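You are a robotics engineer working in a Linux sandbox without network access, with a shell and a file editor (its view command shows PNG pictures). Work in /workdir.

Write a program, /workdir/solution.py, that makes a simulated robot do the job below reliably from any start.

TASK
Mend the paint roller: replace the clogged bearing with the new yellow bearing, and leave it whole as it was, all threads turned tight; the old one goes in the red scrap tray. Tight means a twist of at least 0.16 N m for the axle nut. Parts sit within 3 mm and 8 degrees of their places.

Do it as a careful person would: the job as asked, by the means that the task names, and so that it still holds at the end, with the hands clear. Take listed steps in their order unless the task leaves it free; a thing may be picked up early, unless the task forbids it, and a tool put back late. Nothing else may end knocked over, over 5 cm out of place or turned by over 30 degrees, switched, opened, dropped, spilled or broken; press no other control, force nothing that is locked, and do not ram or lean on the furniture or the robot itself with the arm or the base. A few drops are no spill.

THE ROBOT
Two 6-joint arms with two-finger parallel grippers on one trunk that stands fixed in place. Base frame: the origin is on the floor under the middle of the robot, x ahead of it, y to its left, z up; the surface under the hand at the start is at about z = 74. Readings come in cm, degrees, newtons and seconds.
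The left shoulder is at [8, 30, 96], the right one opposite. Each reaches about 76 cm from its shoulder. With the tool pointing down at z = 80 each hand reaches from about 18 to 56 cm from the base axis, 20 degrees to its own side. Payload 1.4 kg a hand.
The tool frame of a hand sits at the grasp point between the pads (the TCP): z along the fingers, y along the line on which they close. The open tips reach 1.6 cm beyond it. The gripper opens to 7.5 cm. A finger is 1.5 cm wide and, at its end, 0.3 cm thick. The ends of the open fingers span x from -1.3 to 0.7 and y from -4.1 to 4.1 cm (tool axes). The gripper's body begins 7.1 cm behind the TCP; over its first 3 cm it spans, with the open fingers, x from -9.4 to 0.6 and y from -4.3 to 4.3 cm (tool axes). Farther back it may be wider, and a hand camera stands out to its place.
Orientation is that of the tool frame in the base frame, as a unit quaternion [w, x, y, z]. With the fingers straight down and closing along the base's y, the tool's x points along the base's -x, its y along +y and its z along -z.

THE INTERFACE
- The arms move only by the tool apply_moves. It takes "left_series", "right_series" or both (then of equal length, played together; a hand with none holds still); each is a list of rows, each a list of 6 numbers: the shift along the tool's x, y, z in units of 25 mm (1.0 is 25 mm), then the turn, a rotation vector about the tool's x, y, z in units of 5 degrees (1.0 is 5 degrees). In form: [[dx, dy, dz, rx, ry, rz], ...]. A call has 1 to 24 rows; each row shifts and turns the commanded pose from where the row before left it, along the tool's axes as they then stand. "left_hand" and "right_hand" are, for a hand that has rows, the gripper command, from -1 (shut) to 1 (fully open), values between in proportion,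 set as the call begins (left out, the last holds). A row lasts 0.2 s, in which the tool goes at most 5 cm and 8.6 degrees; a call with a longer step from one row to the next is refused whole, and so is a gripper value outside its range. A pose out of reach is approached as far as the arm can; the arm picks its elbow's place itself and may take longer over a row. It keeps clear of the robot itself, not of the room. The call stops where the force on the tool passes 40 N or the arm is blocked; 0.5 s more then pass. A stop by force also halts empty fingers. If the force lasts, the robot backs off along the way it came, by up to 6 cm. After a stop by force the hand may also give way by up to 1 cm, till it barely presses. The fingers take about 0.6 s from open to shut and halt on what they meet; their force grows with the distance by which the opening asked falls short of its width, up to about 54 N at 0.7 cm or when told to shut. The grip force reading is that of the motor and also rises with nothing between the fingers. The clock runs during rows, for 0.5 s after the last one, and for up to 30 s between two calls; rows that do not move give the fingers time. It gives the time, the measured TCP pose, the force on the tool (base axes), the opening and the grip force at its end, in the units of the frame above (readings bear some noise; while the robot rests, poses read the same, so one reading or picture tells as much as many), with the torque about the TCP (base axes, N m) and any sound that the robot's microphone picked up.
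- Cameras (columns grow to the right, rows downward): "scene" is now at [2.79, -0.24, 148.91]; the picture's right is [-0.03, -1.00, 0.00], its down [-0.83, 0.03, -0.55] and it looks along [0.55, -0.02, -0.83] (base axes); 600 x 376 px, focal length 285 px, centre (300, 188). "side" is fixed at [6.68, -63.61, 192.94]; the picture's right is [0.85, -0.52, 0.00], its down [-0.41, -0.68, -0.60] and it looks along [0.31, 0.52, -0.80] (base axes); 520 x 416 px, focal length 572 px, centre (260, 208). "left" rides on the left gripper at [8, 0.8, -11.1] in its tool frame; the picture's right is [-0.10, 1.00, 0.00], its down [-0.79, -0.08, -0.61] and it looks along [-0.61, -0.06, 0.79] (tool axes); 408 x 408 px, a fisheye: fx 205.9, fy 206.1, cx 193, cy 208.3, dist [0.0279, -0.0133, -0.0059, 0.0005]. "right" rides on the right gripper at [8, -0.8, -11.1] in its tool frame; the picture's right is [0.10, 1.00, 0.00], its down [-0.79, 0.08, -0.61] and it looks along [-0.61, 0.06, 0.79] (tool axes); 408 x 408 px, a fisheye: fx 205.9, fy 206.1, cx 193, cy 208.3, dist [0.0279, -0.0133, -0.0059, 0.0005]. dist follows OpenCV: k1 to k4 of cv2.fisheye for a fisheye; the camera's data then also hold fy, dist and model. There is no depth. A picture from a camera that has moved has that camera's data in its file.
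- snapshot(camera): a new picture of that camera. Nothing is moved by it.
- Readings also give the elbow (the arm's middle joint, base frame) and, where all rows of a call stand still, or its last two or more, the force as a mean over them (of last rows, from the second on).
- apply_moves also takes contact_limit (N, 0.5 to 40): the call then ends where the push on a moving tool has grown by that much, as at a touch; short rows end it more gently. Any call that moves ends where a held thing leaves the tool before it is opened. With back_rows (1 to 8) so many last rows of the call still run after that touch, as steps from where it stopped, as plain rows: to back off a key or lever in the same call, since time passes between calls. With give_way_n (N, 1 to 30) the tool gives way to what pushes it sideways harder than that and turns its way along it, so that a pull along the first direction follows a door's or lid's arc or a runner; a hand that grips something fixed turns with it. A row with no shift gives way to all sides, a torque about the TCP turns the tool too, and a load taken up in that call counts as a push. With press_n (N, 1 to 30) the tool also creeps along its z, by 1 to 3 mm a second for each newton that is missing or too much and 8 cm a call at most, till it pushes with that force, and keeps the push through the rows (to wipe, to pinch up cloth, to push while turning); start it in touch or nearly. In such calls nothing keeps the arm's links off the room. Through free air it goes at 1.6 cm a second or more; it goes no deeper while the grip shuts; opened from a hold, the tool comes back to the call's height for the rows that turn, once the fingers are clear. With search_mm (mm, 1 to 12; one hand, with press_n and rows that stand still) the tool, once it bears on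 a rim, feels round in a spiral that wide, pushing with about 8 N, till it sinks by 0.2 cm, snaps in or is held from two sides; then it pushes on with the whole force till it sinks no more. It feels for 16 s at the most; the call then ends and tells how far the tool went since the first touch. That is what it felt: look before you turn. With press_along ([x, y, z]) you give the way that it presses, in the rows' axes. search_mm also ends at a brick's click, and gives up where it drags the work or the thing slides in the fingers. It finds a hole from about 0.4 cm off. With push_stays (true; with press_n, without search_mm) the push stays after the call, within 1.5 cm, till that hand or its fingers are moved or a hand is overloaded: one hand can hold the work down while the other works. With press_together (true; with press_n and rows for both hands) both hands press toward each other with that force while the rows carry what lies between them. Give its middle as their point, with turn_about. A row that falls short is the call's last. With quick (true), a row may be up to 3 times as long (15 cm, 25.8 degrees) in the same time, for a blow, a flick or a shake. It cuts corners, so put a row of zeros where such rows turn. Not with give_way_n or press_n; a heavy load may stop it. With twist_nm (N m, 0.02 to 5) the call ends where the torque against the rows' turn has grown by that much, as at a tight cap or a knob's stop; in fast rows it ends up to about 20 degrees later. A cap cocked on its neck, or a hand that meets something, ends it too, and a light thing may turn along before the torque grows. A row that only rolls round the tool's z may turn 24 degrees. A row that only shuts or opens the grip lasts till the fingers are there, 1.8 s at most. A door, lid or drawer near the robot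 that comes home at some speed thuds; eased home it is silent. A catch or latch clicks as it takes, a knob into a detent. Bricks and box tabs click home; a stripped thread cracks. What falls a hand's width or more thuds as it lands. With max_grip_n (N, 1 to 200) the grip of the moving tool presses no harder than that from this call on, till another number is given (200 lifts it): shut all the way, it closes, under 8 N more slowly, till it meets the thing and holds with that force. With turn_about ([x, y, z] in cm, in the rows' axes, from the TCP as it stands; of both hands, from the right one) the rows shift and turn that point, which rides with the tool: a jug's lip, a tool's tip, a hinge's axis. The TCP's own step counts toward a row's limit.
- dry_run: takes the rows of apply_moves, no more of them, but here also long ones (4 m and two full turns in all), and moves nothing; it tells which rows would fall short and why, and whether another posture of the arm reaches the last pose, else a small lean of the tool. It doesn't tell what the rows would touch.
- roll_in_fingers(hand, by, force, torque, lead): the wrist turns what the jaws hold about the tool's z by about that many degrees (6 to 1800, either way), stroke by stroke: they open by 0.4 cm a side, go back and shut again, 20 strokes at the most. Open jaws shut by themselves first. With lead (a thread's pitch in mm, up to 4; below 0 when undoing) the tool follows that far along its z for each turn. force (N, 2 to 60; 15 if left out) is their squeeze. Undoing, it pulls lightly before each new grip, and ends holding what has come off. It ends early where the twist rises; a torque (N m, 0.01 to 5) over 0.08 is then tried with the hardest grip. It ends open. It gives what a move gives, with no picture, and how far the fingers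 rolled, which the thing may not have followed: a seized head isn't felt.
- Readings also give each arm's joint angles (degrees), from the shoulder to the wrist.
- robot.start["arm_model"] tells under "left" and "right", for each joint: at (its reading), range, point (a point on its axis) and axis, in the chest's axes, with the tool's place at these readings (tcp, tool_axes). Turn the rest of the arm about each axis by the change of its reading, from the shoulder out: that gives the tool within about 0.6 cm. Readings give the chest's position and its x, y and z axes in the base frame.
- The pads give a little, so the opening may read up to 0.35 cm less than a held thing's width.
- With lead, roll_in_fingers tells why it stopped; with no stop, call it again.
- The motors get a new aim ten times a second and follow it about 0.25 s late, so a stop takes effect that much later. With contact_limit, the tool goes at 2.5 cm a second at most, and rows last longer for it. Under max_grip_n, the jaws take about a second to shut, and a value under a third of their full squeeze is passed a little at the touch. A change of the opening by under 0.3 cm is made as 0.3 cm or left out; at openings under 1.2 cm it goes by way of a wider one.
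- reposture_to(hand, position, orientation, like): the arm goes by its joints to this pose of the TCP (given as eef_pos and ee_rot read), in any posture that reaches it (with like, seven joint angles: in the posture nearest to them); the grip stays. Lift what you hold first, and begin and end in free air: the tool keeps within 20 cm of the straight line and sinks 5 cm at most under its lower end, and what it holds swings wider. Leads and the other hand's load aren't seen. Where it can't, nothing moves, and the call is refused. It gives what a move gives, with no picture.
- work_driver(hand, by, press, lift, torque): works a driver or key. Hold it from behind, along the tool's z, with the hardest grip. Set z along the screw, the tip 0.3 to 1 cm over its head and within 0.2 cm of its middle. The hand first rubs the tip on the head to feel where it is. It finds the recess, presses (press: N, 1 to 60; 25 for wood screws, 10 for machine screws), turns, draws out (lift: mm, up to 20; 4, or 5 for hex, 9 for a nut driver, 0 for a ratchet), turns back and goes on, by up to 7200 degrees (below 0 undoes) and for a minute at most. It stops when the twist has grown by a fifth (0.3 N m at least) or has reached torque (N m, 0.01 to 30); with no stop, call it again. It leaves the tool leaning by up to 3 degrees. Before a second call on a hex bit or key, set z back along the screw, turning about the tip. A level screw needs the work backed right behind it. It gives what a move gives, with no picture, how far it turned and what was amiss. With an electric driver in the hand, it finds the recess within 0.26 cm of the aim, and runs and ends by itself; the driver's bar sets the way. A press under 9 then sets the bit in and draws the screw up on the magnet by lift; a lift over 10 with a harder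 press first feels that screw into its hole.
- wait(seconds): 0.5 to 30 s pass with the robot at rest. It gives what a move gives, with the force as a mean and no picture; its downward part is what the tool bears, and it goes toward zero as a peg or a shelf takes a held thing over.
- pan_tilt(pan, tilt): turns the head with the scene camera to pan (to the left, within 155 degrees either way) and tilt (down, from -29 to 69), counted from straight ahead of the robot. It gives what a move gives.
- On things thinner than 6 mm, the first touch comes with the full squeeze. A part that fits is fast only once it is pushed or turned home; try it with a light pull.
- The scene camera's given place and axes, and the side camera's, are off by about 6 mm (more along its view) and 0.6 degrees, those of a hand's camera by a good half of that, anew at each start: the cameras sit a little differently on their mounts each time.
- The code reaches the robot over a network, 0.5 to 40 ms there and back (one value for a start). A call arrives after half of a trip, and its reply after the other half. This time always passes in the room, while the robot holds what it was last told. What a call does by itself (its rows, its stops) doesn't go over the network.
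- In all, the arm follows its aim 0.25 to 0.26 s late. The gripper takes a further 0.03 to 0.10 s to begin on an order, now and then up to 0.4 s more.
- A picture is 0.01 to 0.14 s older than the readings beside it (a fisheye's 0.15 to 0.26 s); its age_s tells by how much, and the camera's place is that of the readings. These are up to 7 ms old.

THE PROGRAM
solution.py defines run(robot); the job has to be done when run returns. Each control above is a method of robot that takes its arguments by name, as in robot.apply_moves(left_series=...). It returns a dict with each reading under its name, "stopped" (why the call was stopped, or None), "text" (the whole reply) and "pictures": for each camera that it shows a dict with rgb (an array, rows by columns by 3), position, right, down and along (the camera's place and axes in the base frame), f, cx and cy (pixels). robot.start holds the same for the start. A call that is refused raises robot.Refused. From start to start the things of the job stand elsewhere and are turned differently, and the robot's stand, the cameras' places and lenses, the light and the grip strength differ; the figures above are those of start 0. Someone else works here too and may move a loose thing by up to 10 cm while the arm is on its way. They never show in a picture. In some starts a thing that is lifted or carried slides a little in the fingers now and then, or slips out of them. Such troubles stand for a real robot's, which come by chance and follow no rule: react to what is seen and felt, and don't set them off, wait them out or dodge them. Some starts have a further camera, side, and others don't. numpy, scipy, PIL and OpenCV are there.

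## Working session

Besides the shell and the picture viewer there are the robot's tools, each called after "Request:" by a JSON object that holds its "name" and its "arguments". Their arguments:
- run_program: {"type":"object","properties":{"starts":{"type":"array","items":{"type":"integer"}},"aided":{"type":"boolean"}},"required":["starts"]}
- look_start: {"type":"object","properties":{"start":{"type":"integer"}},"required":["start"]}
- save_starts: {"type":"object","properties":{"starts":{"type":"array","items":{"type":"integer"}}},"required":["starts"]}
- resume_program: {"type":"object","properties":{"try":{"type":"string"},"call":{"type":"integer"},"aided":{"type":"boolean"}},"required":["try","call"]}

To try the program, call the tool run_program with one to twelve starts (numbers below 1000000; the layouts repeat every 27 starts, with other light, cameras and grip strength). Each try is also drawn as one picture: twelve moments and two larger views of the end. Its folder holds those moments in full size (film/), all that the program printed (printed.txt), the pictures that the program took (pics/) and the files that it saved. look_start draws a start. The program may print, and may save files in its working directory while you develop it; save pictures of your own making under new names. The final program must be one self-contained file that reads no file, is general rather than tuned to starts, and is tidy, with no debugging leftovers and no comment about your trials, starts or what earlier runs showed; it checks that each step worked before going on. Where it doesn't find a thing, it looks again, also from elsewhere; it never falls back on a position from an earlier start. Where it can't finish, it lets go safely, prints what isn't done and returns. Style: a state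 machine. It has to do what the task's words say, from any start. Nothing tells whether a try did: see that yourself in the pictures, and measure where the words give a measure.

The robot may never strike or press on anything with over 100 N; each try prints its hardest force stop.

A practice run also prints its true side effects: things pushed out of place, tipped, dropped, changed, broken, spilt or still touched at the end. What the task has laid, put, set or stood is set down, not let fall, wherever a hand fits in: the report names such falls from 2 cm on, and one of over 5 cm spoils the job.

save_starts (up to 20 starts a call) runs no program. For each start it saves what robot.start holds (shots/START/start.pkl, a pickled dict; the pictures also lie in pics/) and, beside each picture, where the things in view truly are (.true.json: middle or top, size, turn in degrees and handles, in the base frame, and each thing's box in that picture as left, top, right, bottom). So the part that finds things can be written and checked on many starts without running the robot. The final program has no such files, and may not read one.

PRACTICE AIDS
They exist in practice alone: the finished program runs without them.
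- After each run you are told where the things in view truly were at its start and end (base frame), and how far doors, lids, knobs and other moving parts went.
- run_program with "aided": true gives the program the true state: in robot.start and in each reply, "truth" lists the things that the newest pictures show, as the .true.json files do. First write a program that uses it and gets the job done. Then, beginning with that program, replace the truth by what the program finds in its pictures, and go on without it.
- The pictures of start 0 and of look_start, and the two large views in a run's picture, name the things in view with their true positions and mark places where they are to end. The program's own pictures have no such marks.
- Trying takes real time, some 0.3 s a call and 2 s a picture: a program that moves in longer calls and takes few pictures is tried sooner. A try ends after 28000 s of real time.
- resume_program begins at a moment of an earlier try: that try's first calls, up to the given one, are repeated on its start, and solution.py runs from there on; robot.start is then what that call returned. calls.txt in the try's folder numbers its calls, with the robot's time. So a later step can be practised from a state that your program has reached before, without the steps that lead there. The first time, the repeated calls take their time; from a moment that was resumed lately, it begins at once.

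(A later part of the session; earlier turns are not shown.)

View /workdir/tmp/m.png

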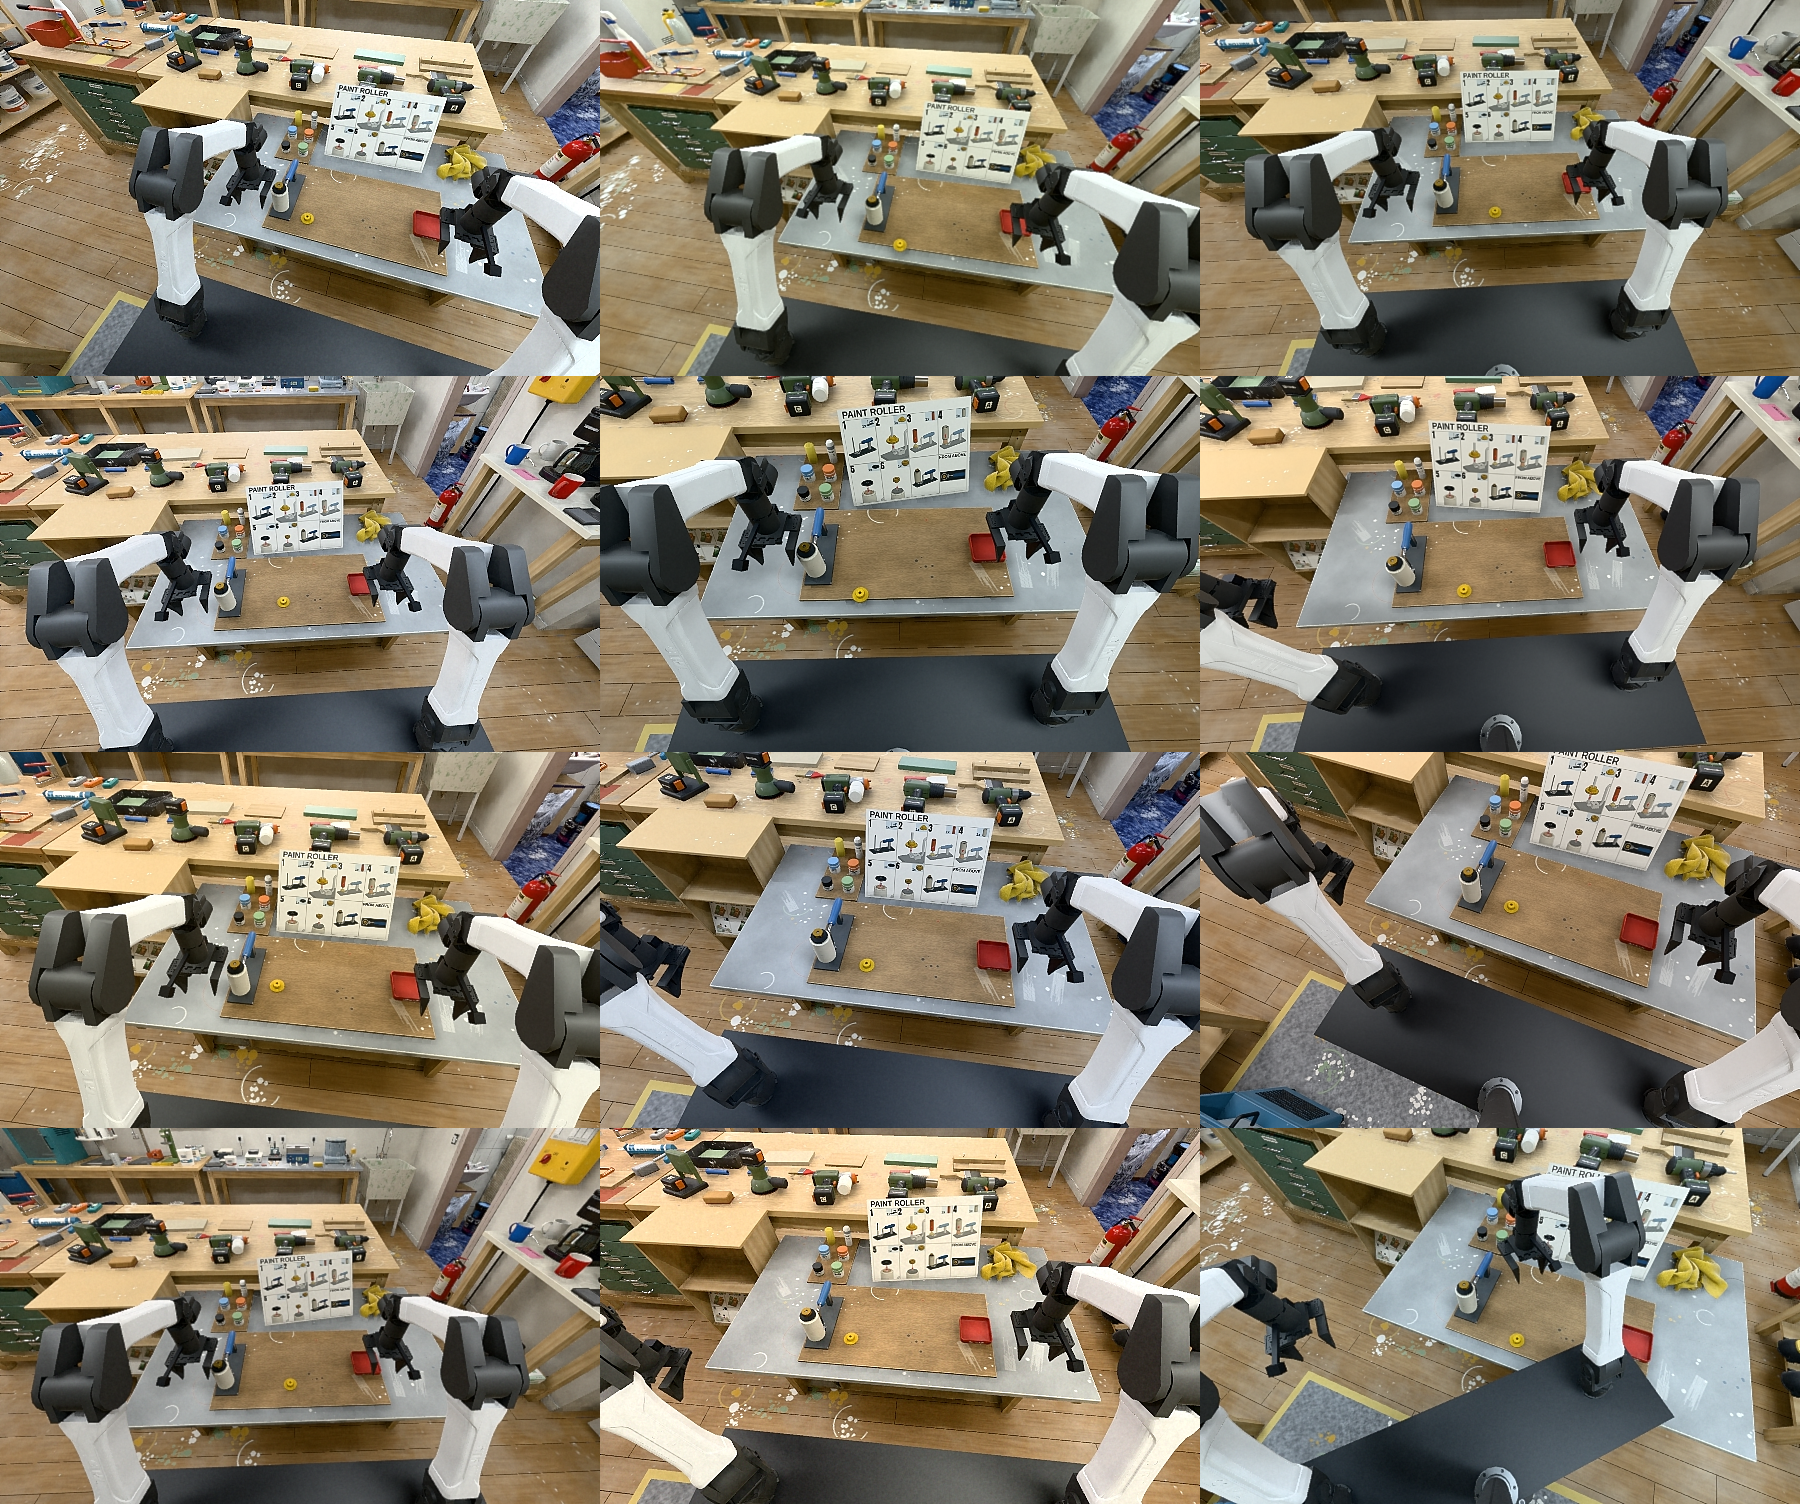

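```bash
mkdir -p /workdir/dev; cd /workdir; cat > dev/base.py <<'E'
import numpy as np, pickle, time
from scipy.spatial.transform import Rotation as Rot
np.set_printoptions(precision=2, suppress=True, linewidth=200)

def quat_R(q): return Rot.from_quat([q[1],q[2],q[3],q[0]]).as_matrix()
def R_quat(R):
    q=Rot.from_matrix(R).as_quat(); return [float(q[3]),float(q[0]),float(q[1]),float(q[2])]
def rv(v): return Rot.from_rotvec(np.radians(v)).as_matrix()
def tov(R): return np.degrees(Rot.from_matrix(R).as_rotvec())
DOWN=np.diag([-1.,1,-1])
def tool(yaw=0,pitch=0,roll=0):
    # pitch>0: fingers point away from the robot
    return rv([0,0,yaw])@rv([0,-pitch,0])@DOWN@rv([0,0,roll])

class Dev:
    def __init__(s,robot):
        s.r=robot; s.last=robot.start; s.log=[]; s.cmd={}
        for h in ('left','right'): s.cmd[h]=s.pose(h)
    def pose(s,h,r=None):
        r=r or s.last
        return np.array(r[h+'_eef_pos'],float),quat_R(r[h+'_ee_rot'])
    def call(s,name,**k):
        r=getattr(s.r,name)(**k)
        if 'left_eef_pos' in r: s.last=r
        s.log.append((name,k,{a:b for a,b in s.cmd.items()},r))
        return r
    def rows(s,h,p,R,step=2.5,ang=6):
        p0,R0=s.cmd[h]; p=np.array(p,float)
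        v=tov(R0.T@R); n=max(1,int(np.ceil(max(np.linalg.norm(p-p0)/step,np.linalg.norm(v)/ang))))
        out=[]
        for i in range(n):
            Ri=R0@rv(v*i/n)
            out.append([float(x) for x in (*(Ri.T@(p-p0)/n/2.5),*(v/n/5))])
        return out
    def go(s,h,p,R=None,step=2.5,ang=6,still=0,grip=None,show=True,**k):
        if R is None: R=s.cmd[h][1]
        rows=s.rows(h,p,R,step,ang)+[[0]*6]*still
        s.cmd[h]=(np.array(p,float),R)
        if grip is not None: k[h+'_hand']=grip
        for i in range(0,len(rows),24):
            r=s.call('apply_moves',**{h+'_series':rows[i:i+24]},**k)
            if r['stopped']: break
        if show: s.show(h)
        return r
    def show(s,h,tag=''):
        r=s.last; p,R=s.pose(h); c=s.cmd[h]
        print(tag,h,'t',r['clock'],'p',p,'p-cmd',p-c[0],'rot err',tov(R@c[1].T),'F',r[h+'_wrist_force'],'T',r[h+'_ft_torque'],'w',r[h+'_width'],r[h+'_finger_force'],'q',r[h+'_joint angles'],'stop',r['stopped'],list(r.get('pictures',{})))
    def snap(s,c):
        return s.call('snapshot',camera=c)
    def truth(s,r,names=None):
        t=r.get('truth')
        if t is None: return
        if isinstance(t,dict): t=t.get('things',t)
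        for x in t:
            if names is None or any(n in x['name'] for n in names): print('    ',x['name'],x.get('centre'),x.get('size'),'yaw',x.get('yaw'),'tilt',x.get('tilt'),x.get('foot_top_z'))
    def save(s):
        pickle.dump({'start':s.r.start,'log':s.log},open('log.pkl','wb'))
E
cat > dev/e1.py <<'E'
def run(robot):
    d=Dev(robot)
    try:
        print(robot.start.keys()); print(robot.start.get('truth'))
        p,R=d.cmd['left']
        r=d.go('left',p,R); print(r['text']); print(r.keys())
        r=d.go('left',p,R)
        r=d.go('left',p+[0,0,5],R)
        r=d.go('left',p+[0,0,5],R,still=3)
        for i in range(6): d.go('left',p+[0.1*(i+1),0,5],R)
        for i in range(6): d.go('left',p+[0.6-0.1*(i+1),0,5],R)
        for i in range(6): d.go('left',p+[0,0.1*(i+1),5],R)
        for i in range(6): d.go('left',p+[0,0.6-0.1*(i+1),5],R)
        for i in range(6): d.go('left',p+[0,0,5-0.2*(i+1)],R)
        r=d.snap('left'); print(r['text']); print(r.keys(), r['pictures']['left'].keys())
        print(robot.dry_run(left_series=d.rows('left',[48,18,100],tool(-15)))['text'])
        d.go('left',[46,20,96],tool(-15,15))
        d.snap('left')
        d.go('right',[42,-2,88],tool(60,30))
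        d.snap('right')
        d.go('right',[42,2,92],tool(70,50))
        d.snap('right')
        r=d.call('pan_tilt',pan=20,tilt=50); print(r['text'])
        d.snap('scene')
    finally:
        d.save()
E
cat dev/base.py dev/e1.py > solution.py
```

```text
(no output)
```

Request:
{"name": "run_program", "arguments": {"starts": [3], "aided": true}}

```text
start 3: the program ran to its end; ended at 34 s after 44 calls; force stops 0; side effects: none; picture: runs/003_start3/film.png
truly, at the start (base frame, cm): new yellow bearing middle [44.4, -0.1, 75.7], turned 132.0 degrees; short roller sleeve middle [48.0, 18.0, 83.3], turned -90.0 degrees; black end bearing middle [48.0, 18.0, 88.3], turned -90.0 degrees; axle nut middle [48.0, 18.0, 89.7], turned -90.0 degrees; clogged bearing middle [48.0, 18.0, 78.7], turned -90.0 degrees; roller scrap top [56.0, -33.5, 75.3], turned -90.0 degrees; red scrap tray middle [56.0, -33.5, 76.0], turned -90.0 degrees; clamped roller frame middle [55.7, 18.0, 82.6], turned -90.0 degrees; roller work board middle [57.0, -8.0, 74.4], turned -90.0 degrees; wax pot middle [79.7, 27.0, 77.1], turned -90.0 degrees; green touch-up pot middle [79.7, 19.0, 77.5], turned -90.0 degrees
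truly, at the end (base frame, cm): new yellow bearing middle [44.4, -0.1, 75.7], turned 132.0 degrees; short roller sleeve middle [48.0, 18.0, 83.3], turned -90.0 degrees; black end bearing middle [48.0, 18.0, 88.3], turned -90.0 degrees; axle nut middle [48.0, 18.0, 89.7], turned -90.0 degrees; clogged bearing middle [48.0, 18.0, 78.7], turned -90.0 degrees; roller scrap top [56.0, -33.5, 75.3], turned -90.0 degrees; clamped roller frame middle [55.7, 18.0, 82.6], turned -90.0 degrees; roller work board middle [57.0, -8.0, 74.4], turned -90.0 degrees; green touch-up pot middle [79.7, 19.0, 77.5], turned -90.0 degrees; wax pot middle [79.7, 27.0, 77.1], turned -90.0 degrees; red scrap tray middle [56.0, -33.5, 76.0], turned -90.0 degrees
93] p-cmd [-0.09  0.11 -0.07] rot err [-0.    0.57 -0.12] F [4.3, 1.0, 0.7] T [0.02, 0.04, -0.03] w 7.5 0.0 q [-0.5, 25.0, 0.0, 85.6, 69.4, 89.4, -0.5] stop None []
 left t 24.7 p [39.74 30.15 92.71] p-cmd [-0.15  0.08 -0.09] rot err [-0.    0.57 -0.12] F [3.7, 0.4, 0.8] T [0.01, 0.07, -0.06] w 7.5 0.0 q [-0.5, 24.9, 0.0, 86.1, 69.0, 89.4, -0.5] stop None []
 left t 25.4 p [39.84 30.15 92.63] p-cmd [-0.05  0.08  0.03] rot err [ 0.    0.34 -0.12] F [7.7, 0.7, 2.0] T [-0.01, -0.01, -0.05] w 7.5 0.0 q [-0.5, 24.9, 0.0, 86.2, 68.6, 89.4, -0.5] stop None []
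 left t 26.2 p [39.82 30.15 92.47] p-cmd [-0.07  0.08  0.07] rot err [ 0.    0.34 -0.12] F [2.4, 0.9, 1.5] T [-0.04, 0.08, -0.05] w 7.5 0.1 q [-0.5, 25.0, 0.0, 86.6, 68.2, 89.4, -0.5] stop None []
taken
dict_keys(['stopped', 'text', 'taken', 'truth', 'pictures']) dict_keys(['position', 'right', 'down', 'along', 'f', 'cx', 'cy', 'fy', 'dist', 'model', 'age_s', 'rgb'])
left hand would fall short: row 5, 6, 7 (row 5: joint 4 at its end (1 is at the shoulder); short by 1.2 cm and 1.0 degrees; no clear posture reaches the last pose from here; it does with the tool turned by [7.0, -13.0, 0.0] degrees about the base axes)
 left t 27.8 p [45.42 20.12 96.32] p-cmd [-0.58  0.12  0.32] rot err [-0.44  0.58  0.44] F [-9.2, 4.1, -3.4] T [-0.07, -0.04, 0.02] w 7.5 0.0 q [13.8, 26.1, 0.0, 75.4, 63.8, 89.3, -0.6] stop None []
 right t 30.8 p [42.28 -2.48 87.98] p-cmd [ 0.28 -0.48 -0.02] rot err [-0.51  0.26 -0.89] F [-5.8, -3.5, -0.9] T [-0.02, -0.04, -0.07] w 7.5 0.1 q [35.0, 27.8, 0.0, 94.8, 30.2, 78.6, -21.3] stop None []
 right t 32.2 p [42.1   1.9  91.27] p-cmd [ 0.1  -0.1  -0.73] rot err [-0.76  0.89 -0.5 ] F [6.0, 5.0, 0.5] T [-0.15, 0.1, -0.08] w 7.5 0.1 q [34.8, 21.4, 0.0, 104.9, 10.5, 64.3, -24.1] stop None []
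clock: 33.5
left_eef_pos: [45.59, 20.08, 96.34]
left_ee_rot: [0.127, 0.127, 0.984, -0.021]
left_wrist_force: [-5.0, 1.2, -1.2]
left_ft_torque: [-0.04, 0.0, 0.0]
left_width: 7.5
left_finger_force: 0.0
left_joint angles: [13.9, 26.3, 0.0, 75.1, 63.8, 89.2, -0.7]
left_elbow: [19.31, 26.68, 119.7]
right_eef_pos: [42.08, 1.91, 91.24]
right_ee_rot: [0.338, -0.516, 0.75, 0.24]
right_wrist_force: [3.4, 3.6, -0.3]
right_ft_torque: [-0.06, 0.05, -0.09]
right_width: 7.5
right_finger_force: 0.0
right_joint angles: [34.8, 21.4, 0.0, 104.9, 10.5, 64.3, -24.0]
right_elbow: [15.49, -23.41, 120.61]
chest position: [-0.0, 0.01, 96.0]
chest axes: [[1.0, 0.0, 0.0], [0.0, 1.0, 0.0], [0.0, 0.0, 1.0]]
head pan, tilt: [19.9, 50.1]
```

```bash
cd /workdir; ls -R runs/003_start3 | head -50; cat runs/003_start3/printed.txt | cut -c1-260 | head -70; ls
```

```text
runs/003_start3:
calls.txt
film
film.png
log.pkl
pics
printed.txt
solution.py

runs/003_start3/film:
00_0s.png
01_5s.png
02_5s.png
03_11s.png
04_16s.png
05_21s.png
06_21s.png
07_26s.png
08_32s.png
09_34s.png
10_34s.png
11_34s.png

runs/003_start3/pics:
000_left.json
000_left.png
000_right.json
000_right.png
000_scene.json
000_scene.png
000_side.json
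000_side.png
040_left.json
040_left.png
043_left.json
043_left.png
045_right.json
045_right.png
048_right.json
048_right.png
050_scene.json
050_scene.png
dict_keys(['stopped', 'text', 'clock', 'left_eef_pos', 'left_ee_rot', 'left_wrist_force', 'left_ft_torque', 'left_width', 'left_finger_force', 'left_joint angles', 'left_elbow', 'right_eef_pos', 'right_ee_rot', 'right_wrist_force', 'right_ft_torque', 'right_wi
[{'name': 'new yellow bearing', 'centre': [44.4, -0.1, 75.7], 'size': [4.7, 4.7, 1.7], 'yaw': 132.0, 'tilt': 0, 'foot_top_z': [74.9, 76.6]}, {'name': 'short roller sleeve', 'centre': [48.0, 18.0, 83.3], 'size': [5.6, 5.3, 9.9], 'yaw': -90.0, 'tilt': 0, 'foot_t
 left t 0.8 p [39.89 30.07 88.6 ] p-cmd [0. 0. 0.] rot err [0. 0. 0.] F [-0.7, 0.1, -0.1] T [-0.01, 0.02, 0.01] w 7.5 0.1 q [-0.4, 26.5, 0.0, 93.3, 59.6, 89.4, -0.3] stop None []
clock: 0.8
left_eef_pos: [39.89, 30.07, 88.6]
left_ee_rot: [0.005, -0.001, 1.0, -0.005]
left_wrist_force: [-0.7, 0.1, -0.1]
left_mean force: [-0.31, 0.23, 0.22]
left_ft_torque: [-0.01, 0.02, 0.01]
left_width: 7.5
left_finger_force: 0.1
left_joint angles: [-0.4, 26.5, 0.0, 93.3, 59.6, 89.4, -0.3]
left_elbow: [19.79, 30.1, 119.6]
right_eef_pos: [40.01, -30.0, 88.45]
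right_ee_rot: [0.008, -0.007, 1.0, -0.006]
right_wrist_force: [-0.4, 0.4, -0.5]
right_mean force: [-0.12, 0.05, -0.01]
right_ft_torque: [-0.02, -0.03, 0.02]
right_width: 7.5
right_finger_force: 0.0
right_joint angles: [0.4, 26.6, 0.0, 93.5, 59.1, 90.6, -0.4]
right_elbow: [19.8, -29.91, 119.61]
left joints allow a turn about the tool's z of: [120.0, -120.0]
chest position: [-0.0, 0.01, 96.0]
chest axes: [[1.0, 0.0, 0.0], [0.0, 1.0, 0.0], [0.0, 0.0, 1.0]]
head pan, tilt: [-2.8, 54.4]
dict_keys(['stopped', 'text', 'clock', 'left_eef_pos', 'left_ee_rot', 'left_wrist_force', 'left_mean force', 'left_ft_torque', 'left_width', 'left_finger_force', 'left_joint angles', 'left_elbow', 'right_eef_pos', 'right_ee_rot', 'right_wrist_force', 'right_me
 left t 1.5 p [39.89 30.07 88.6 ] p-cmd [0. 0. 0.] rot err [0. 0. 0.] F [0.2, 0.2, 0.5] T [-0.02, 0.03, 0.01] w 7.5 0.0 q [-0.4, 26.5, 0.0, 93.3, 59.6, 89.4, -0.3] stop None []
 left t 2.5 p [39.58 30.15 92.81] p-cmd [-0.31  0.08 -0.79] rot err [-0.    1.03  0.11] F [-4.5, -1.5, -3.9] T [-0.01, -0.09, 0.07] w 7.5 0.1 q [-0.5, 24.9, 0.0, 86.0, 69.5, 89.4, -0.3] stop None []
 left t 3.8 p [39.59 30.08 92.83] p-cmd [-0.3   0.01 -0.77] rot err [-0.    0.92  0.11] F [0.0, 0.6, -3.0] T [0.0, -0.07, 0.01] w 7.5 0.1 q [-0.4, 24.9, 0.0, 86.0, 69.5, 89.4, -0.3] stop None []
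 left t 4.5 p [39.71 30.03 92.9 ] p-cmd [-0.28 -0.04 -0.7 ] rot err [-0.    0.69 -0.  ] F [-3.5, 0.0, -2.5] T [-0.01, -0.04, -0.01] w 7.5 0.0 q [-0.3, 24.9, 0.0, 85.8, 69.5, 89.4, -0.2] stop None []
 left t 5.3 p [39.82 30.07 93.1 ] p-cmd [-0.27  0.   -0.5 ] rot err [-0.    0.46 -0.  ] F [-1.5, -0.7, -1.9] T [0.02, -0.07, 0.02] w 7.5 0.2 q [-0.4, 24.9, 0.0, 85.3, 69.7, 89.4, -0.3] stop None []
 left t 6.0 p [39.91 30.06 93.29] p-cmd [-0.28 -0.01 -0.31] rot err [-0.    0.23 -0.  ] F [-2.0, 0.1, -2.4] T [0.04, -0.06, 0.01] w 7.5 0.1 q [-0.4, 24.9, 0.0, 84.9, 70.0, 89.4, -0.3] stop None []
 left t 6.8 p [40.17 30.07 93.53] p-cmd [-0.12  0.   -0.07] rot err [ 0.   -0.23  0.  ] F [-3.9, 0.7, -2.2] T [-0.02, -0.09, 0.01] w 7.5 0.0 q [-0.4, 24.9, 0.0, 84.1, 70.2, 89.4, -0.3] stop None []
 left t 7.5 p [40.35 30.08 93.7 ] p-cmd [-0.04  0.01  0.1 ] rot err [ 0.   -0.57  0.  ] F [-5.5, 0.0, -2.2] T [0.01, -0.07, 0.03] w 7.5 0.1 q [-0.4, 24.9, 0.0, 83.7, 70.3, 89.4, -0.3] stop None []
 left t 8.3 p [40.39 30.07 93.68] p-cmd [-0.1   0.    0.08] rot err [ 0.   -0.57  0.  ] F [-4.1, -0.2, -1.5] T [0.06, -0.05, -0.04] w 7.5 0.0 q [-0.4, 25.0, 0.0, 83.5, 70.3, 89.4, -0.3] stop None []
 left t 9.0 p [40.4  30.08 93.69] p-cmd [0.01 0.01 0.09] rot err [ 0.   -0.57  0.  ] F [-4.0, -0.3, -1.3] T [0.01, -0.05, 0.02] w 7.5 0.0 q [-0.4, 25.0, 0.0, 83.5, 70.3, 89.4, -0.3] stop None []
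 left t 9.8 p [40.41 30.03 93.69] p-cmd [ 0.12 -0.04  0.09] rot err [ 0.   -0.57  0.  ] F [-1.5, -0.6, -1.7] T [-0.01, -0.07, 0.01] w 7.5 0.0 q [-0.3, 25.0, 0.0, 83.5, 70.2, 89.4, -0.2] stop None []
 left t 10.5 p [40.38 30.04 93.71] p-cmd [ 0.19 -0.03  0.11] rot err [ 0.   -0.57  0.  ] F [0.0, -0.3, 0.0] T [0.0, -0.05, 0.0] w 7.5 0.2 q [-0.3, 25.0, 0.0, 83.5, 70.3, 89.4, -0.3] stop None []
 left t 11.2 p [40.37 30.11 93.69] p-cmd [0.28 0.04 0.09] rot err [-0.   -0.57  0.12] F [-2.3, -0.7, -0.7] T [0.0, -0.07, 0.04] w 7.5 0.1 q [-0.5, 25.0, 0.0, 83.5, 70.3, 89.4, -0.3] stop None []
 left t 12.0 p [40.27 30.02 93.59] p-cmd [ 0.28 -0.05 -0.01] rot err [ 0.   -0.34  0.  ] F [3.6, -0.5, 0.3] T [0.0, -0.03, -0.02] w 7.5 0.2 q [-0.3, 25.0, 0.0, 83.8, 70.3, 89.4, -0.2] stop None []
 left t 12.7 p [40.23 30.   93.56] p-cmd [ 0.34 -0.07 -0.04] rot err [ 0.   -0.23 -0.11] F [3.2, 0.0, 2.1] T [0.02, 0.01, 0.01] w 7.5 0.1 q [-0.3, 25.0, 0.0, 83.9, 70.3, 89.4, -0.2] stop None []
 left t 13.5 p [40.2  30.15 93.6 ] p-cmd [ 0.31 -0.02  0.  ] rot err [-0.   -0.23  0.12] F [5.9, -0.1, 1.8] T [-0.04, -0.02, 0.06] w 7.5 0.1 q [-0.5, 24.9, 0.0, 83.9, 70.3, 89.4, -0.3] stop None []
 left t 14.2 p [40.21 30.15 93.59] p-cmd [ 0.32 -0.12 -0.01] rot err [-0.   -0.23  0.12] F [3.1, 0.1, 0.3] T [0.02, -0.02, 0.04] w 7.5 0.0 q [-0.5, 25.0, 0.0, 83.9, 70.3, 89.4, -0.3] stop None []
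 left t 15.0 p [40.21 30.18 93.59] p-cmd [ 0.32 -0.19 -0.01] rot err [-0.   -0.23  0.12] F [4.3, 0.2, 1.3] T [0.0, -0.01, -0.01] w 7.5 0.1 q [-0.5, 25.0, 0.0, 84.0, 70.3, 89.4, -0.3] stop None []
 left t 15.7 p [40.14 30.22 93.56] p-cmd [ 0.25 -0.25 -0.04] rot err [-0.   -0.11  0.12] F [4.2, -0.9, 0.2] T [-0.01, -0.05, 0.06] w 7.5 0.1 q [-0.6, 25.0, 0.0, 84.0, 70.3, 89.4, -0.4] stop None []
 left t 16.5 p [40.14 30.27 93.55] p-cmd [ 0.25 -0.3  -0.05] rot err [-0.   -0.11  0.12] F [3.8, -0.6, 1.0] T [0.0, -0.03, 0.03] w 7.5 0.1 q [-0.7, 25.0, 0.0, 84.0, 70.3, 89.4, -0.5] stop None []
 left t 17.2 p [40.11 30.4  93.5 ] p-cmd [ 0.22 -0.27 -0.1 ] rot err [-0.    0.    0.11] F [4.4, -0.2, 1.8] T [-0.01, -0.02, 0.06] w 7.5 0.1 q [-0.9, 25.0, 0.0, 84.1, 70.3, 89.4, -0.7] stop None []
 left t 18.0 p [40.11 30.39 93.5 ] p-cmd [ 0.22 -0.18 -0.1 ] rot err [-0.    0.    0.11] F [2.0, -0.8, 1.0] T [0.03, 0.01, 0.05] w 7.5 0.0 q [-0.9, 25.0, 0.0, 84.1, 70.3, 89.4, -0.7] stop None []
 left t 18.7 p [39.99 30.36 93.4 ] p-cmd [ 0.1  -0.11 -0.2 ] rot err [-0.    0.23 -0.  ] F [4.0, 0.4, 1.0] T [0.0, 0.0, 0.03] w 7.5 0.0 q [-0.8, 24.9, 0.0, 84.4, 70.3, 89.4, -0.7] stop None []
 left t 19.5 p [39.98 30.36 93.4 ] p-cmd [ 0.09 -0.01 -0.2 ] rot err [-0.    0.23 -0.  ] F [3.9, -0.8, 1.4] T [0.04, 0.01, 0.02] w 7.5 0.0 q [-0.8, 24.9, 0.0, 84.4, 70.3, 89.4, -0.7] stop None []
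 left t 20.2 p [39.98 30.28 93.42] p-cmd [ 0.09  0.01 -0.18] rot err [ 0.    0.23 -0.12] F [2.2, 0.7, 0.1] T [0.0, -0.02, -0.02] w 7.5 0.0 q [-0.7, 24.9, 0.0, 84.4, 70.3, 89.4, -0.7] stop None []
 left t 20.9 p [40.   30.24 93.41] p-cmd [ 0.11  0.07 -0.19] rot err [ 0.    0.23 -0.12] F [2.7, -0.1, 0.4] T [0.03, -0.02, -0.03] w 7.5 0.1 q [-0.6, 24.9, 0.0, 84.4, 70.2, 89.4, -0.6] stop None []
 left t 21.7 p [39.99 30.17 93.41] p-cmd [ 0.1   0.1  -0.19] rot err [ 0.    0.23 -0.12] F [2.9, 2.0, 0.8] T [0.0, 0.02, -0.03] w 7.5 0.1 q [-0.6, 24.9, 0.0, 84.4, 70.2, 89.4, -0.6] stop None []
 left t 22.4 p [39.91 30.17 93.34] p-cmd [ 0.02  0.1  -0.06] rot err [ 0.    0.23 -0.12] F [4.1, 1.5, 1.3] T [-0.04, 0.09, -0.03] w 7.5 0.0 q [-0.5, 24.9, 0.0, 84.6, 70.2, 89.4, -0.6] stop None []
 left t 23.2 p [39.76 30.16 93.04] p-cmd [-0.13  0.09 -0.16] rot err [-0.    0.69 -0.12] F [4.1, 1.0, 1.5] T [-0.03, 0.06, -0.04] w 7.5 0.1 q [-0.5, 24.9, 0.0, 85.3, 69.8, 89.4, -0.5] stop None []
 left t 23.9 p [39.8  30.18 92.93] p-cmd [-0.09  0.11 -0.07] rot err [-0.    0.57 -0.12] F [4.3, 1.0, 0.7] T [0.02, 0.04, -0.03] w 7.5 0.0 q [-0.5, 25.0, 0.0, 85.6, 69.4, 89.4, -0.5] stop None []
 left t 24.7 p [39.74 30.15 92.71] p-cmd [-0.15  0.08 -0.09] rot err [-0.    0.57 -0.12] F [3.7, 0.4, 0.8] T [0.01, 0.07, -0.06] w 7.5 0.0 q [-0.5, 24.9, 0.0, 86.1, 69.0, 89.4, -0.5] stop None []
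 left t 25.4 p [39.84 30.15 92.63] p-cmd [-0.05  0.08  0.03] rot err [ 0.    0.34 -0.12] F [7.7, 0.7, 2.0] T [-0.01, -0.01, -0.05] w 7.5 0.0 q [-0.5, 24.9, 0.0, 86.2, 68.6, 89.4, -0.5] stop None []
 left t 26.2 p [39.82 30.15 92.47] p-cmd [-0.07  0.08  0.07] rot err [ 0.    0.34 -0.12] F [2.4, 0.9, 1.5] T [-0.04, 0.08, -0.05] w 7.5 0.1 q [-0.5, 25.0, 0.0, 86.6, 68.2, 89.4, -0.5] stop None []
taken
dict_keys(['stopped', 'text', 'taken', 'truth', 'pictures']) dict_keys(['position', 'right', 'down', 'along', 'f', 'cx', 'cy', 'fy', 'dist', 'model', 'age_s', 'rgb'])
left hand would fall short: row 5, 6, 7 (row 5: joint 4 at its end (1 is at the shoulder); short by 1.2 cm and 1.0 degrees; no clear posture reaches the last pose from here; it does with the tool turned by [7.0, -13.0, 0.0] degrees about the base axes)
 left t 27.8 p [45.42 20.12 96.32] p-cmd [-0.58  0.12  0.32] rot err [-0.44  0.58  0.44] F [-9.2, 4.1, -3.4] T [-0.07, -0.04, 0.02] w 7.5 0.0 q [13.8, 26.1, 0.0, 75.4, 63.8, 89.3, -0.6] stop None []
 right t 30.8 p [42.28 -2.48 87.98] p-cmd [ 0.28 -0.48 -0.02] rot err [-0.51  0.26 -0.89] F [-5.8, -3.5, -0.9] T [-0.02, -0.04, -0.07] w 7.5 0.1 q [35.0, 27.8, 0.0, 94.8, 30.2, 78.6, -21.3] stop None []
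 right t 32.2 p [42.1   1.9  91.27] p-cmd [ 0.1  -0.1  -0.73] rot err [-0.76  0.89 -0.5 ] F [6.0, 5.0, 0.5] T [-0.15, 0.1, -0.08] w 7.5 0.1 q [34.8, 21.4, 0.0, 104.9, 10.5, 64.3, -24.1] stop None []
clock: 33.5
left_eef_pos: [45.59, 20.08, 96.34]
left_ee_rot: [0.127, 0.127, 0.984, -0.021]
left_wrist_force: [-5.0, 1.2, -1.2]
dev
pics
runs
shots
solution.py
start0
tmp
```

```bash
cd /workdir; cat > dev/mont.py <<'E'
import sys
from PIL import Image, ImageDraw
# usage: mont.py out scale cols [crop=l,t,r,b] files...
out=sys.argv[1]; sc=float(sys.argv[2]); cols=int(sys.argv[3]); fs=sys.argv[4:]
crop=None
ims=[]
for f in fs:
    if f.startswith('crop='):
        crop=tuple(map(int,f[5:].split(','))) if f[5:] else None; continue
    im=Image.open(f).convert('RGB')
    if crop: im=im.crop(crop)
    im=im.resize((int(im.width*sc),int(im.height*sc)),Image.BICUBIC)
    ImageDraw.Draw(im).text((3,3),f.split('/')[-1],fill=(0,255,0))
    ims.append(im)
w=max(i.width for i in ims); h=max(i.height for i in ims)
W=Image.new('RGB',(w*min(cols,len(ims)),h*((len(ims)+cols-1)//cols)))
for k,i in enumerate(ims): W.paste(i,((k%cols)*w,(k//cols)*h))
W.save(out)
E
python3 dev/mont.py tmp/m.png 2 2 runs/003_start3/pics/04*.png; cat runs/003_start3/calls.txt | tail -12
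```

```text
33 25.4 s apply_moves
34 26.2 s apply_moves
35 26.2 s snapshot
36 26.2 s dry_run
37 27.8 s apply_moves
38 27.8 s snapshot
39 30.8 s apply_moves
40 30.8 s snapshot
41 32.2 s apply_moves
42 32.2 s snapshot
43 33.5 s pan_tilt
44 33.6 s snapshot
```

View /workdir/tmp/m.png

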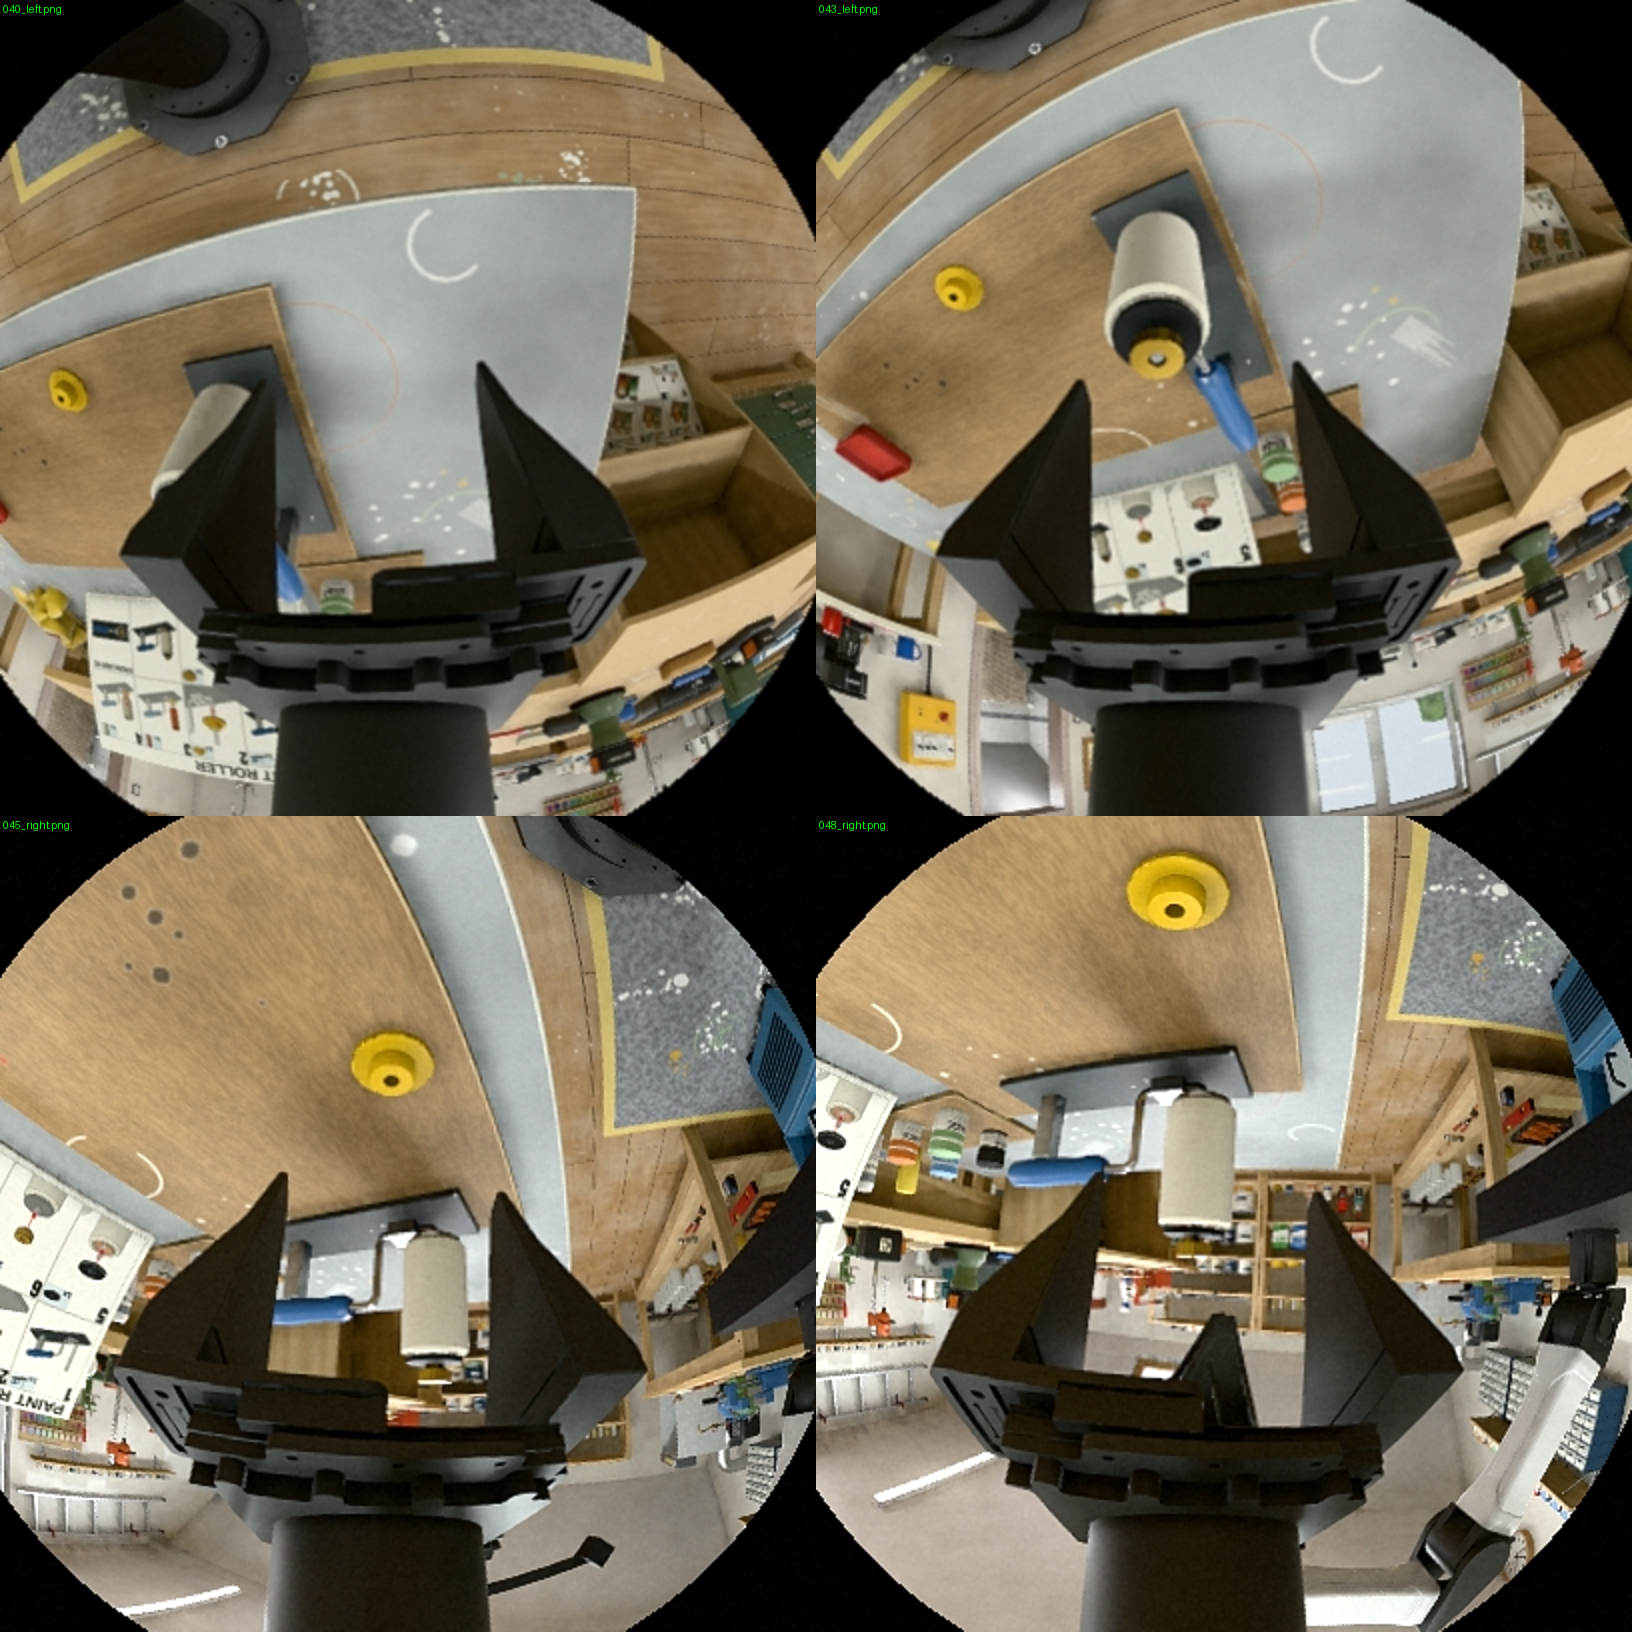

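View /workdir/runs/003_start3/film.png

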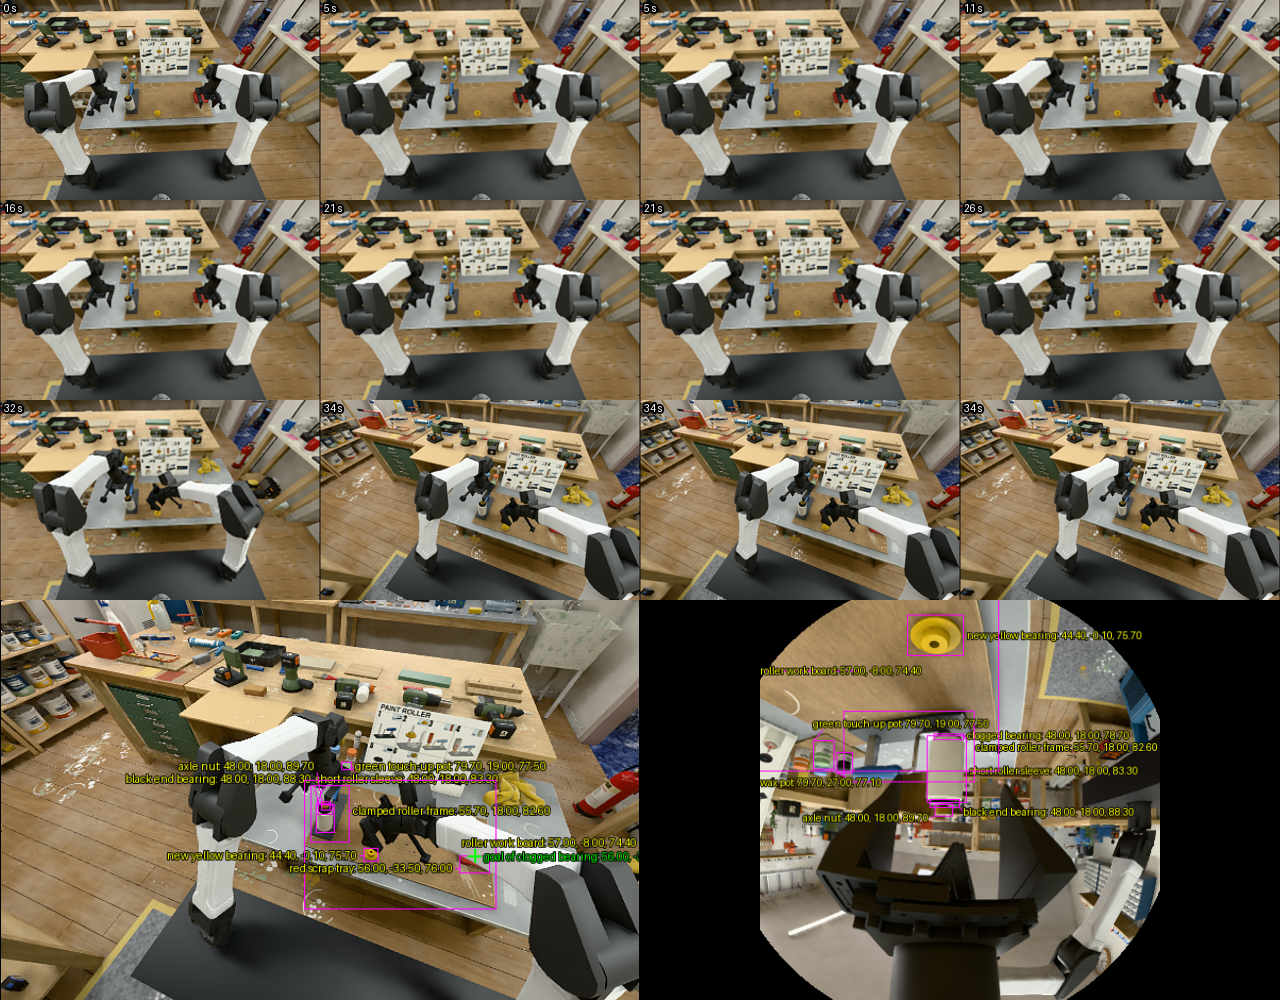

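```bash
cd /workdir; python3 dev/mont.py tmp/m.png 6 2 crop=120,40,260,240 runs/003_start3/pics/043_left.png crop=90,80,230,240 runs/003_start3/pics/048_right.png
```

```text
(no output)
```

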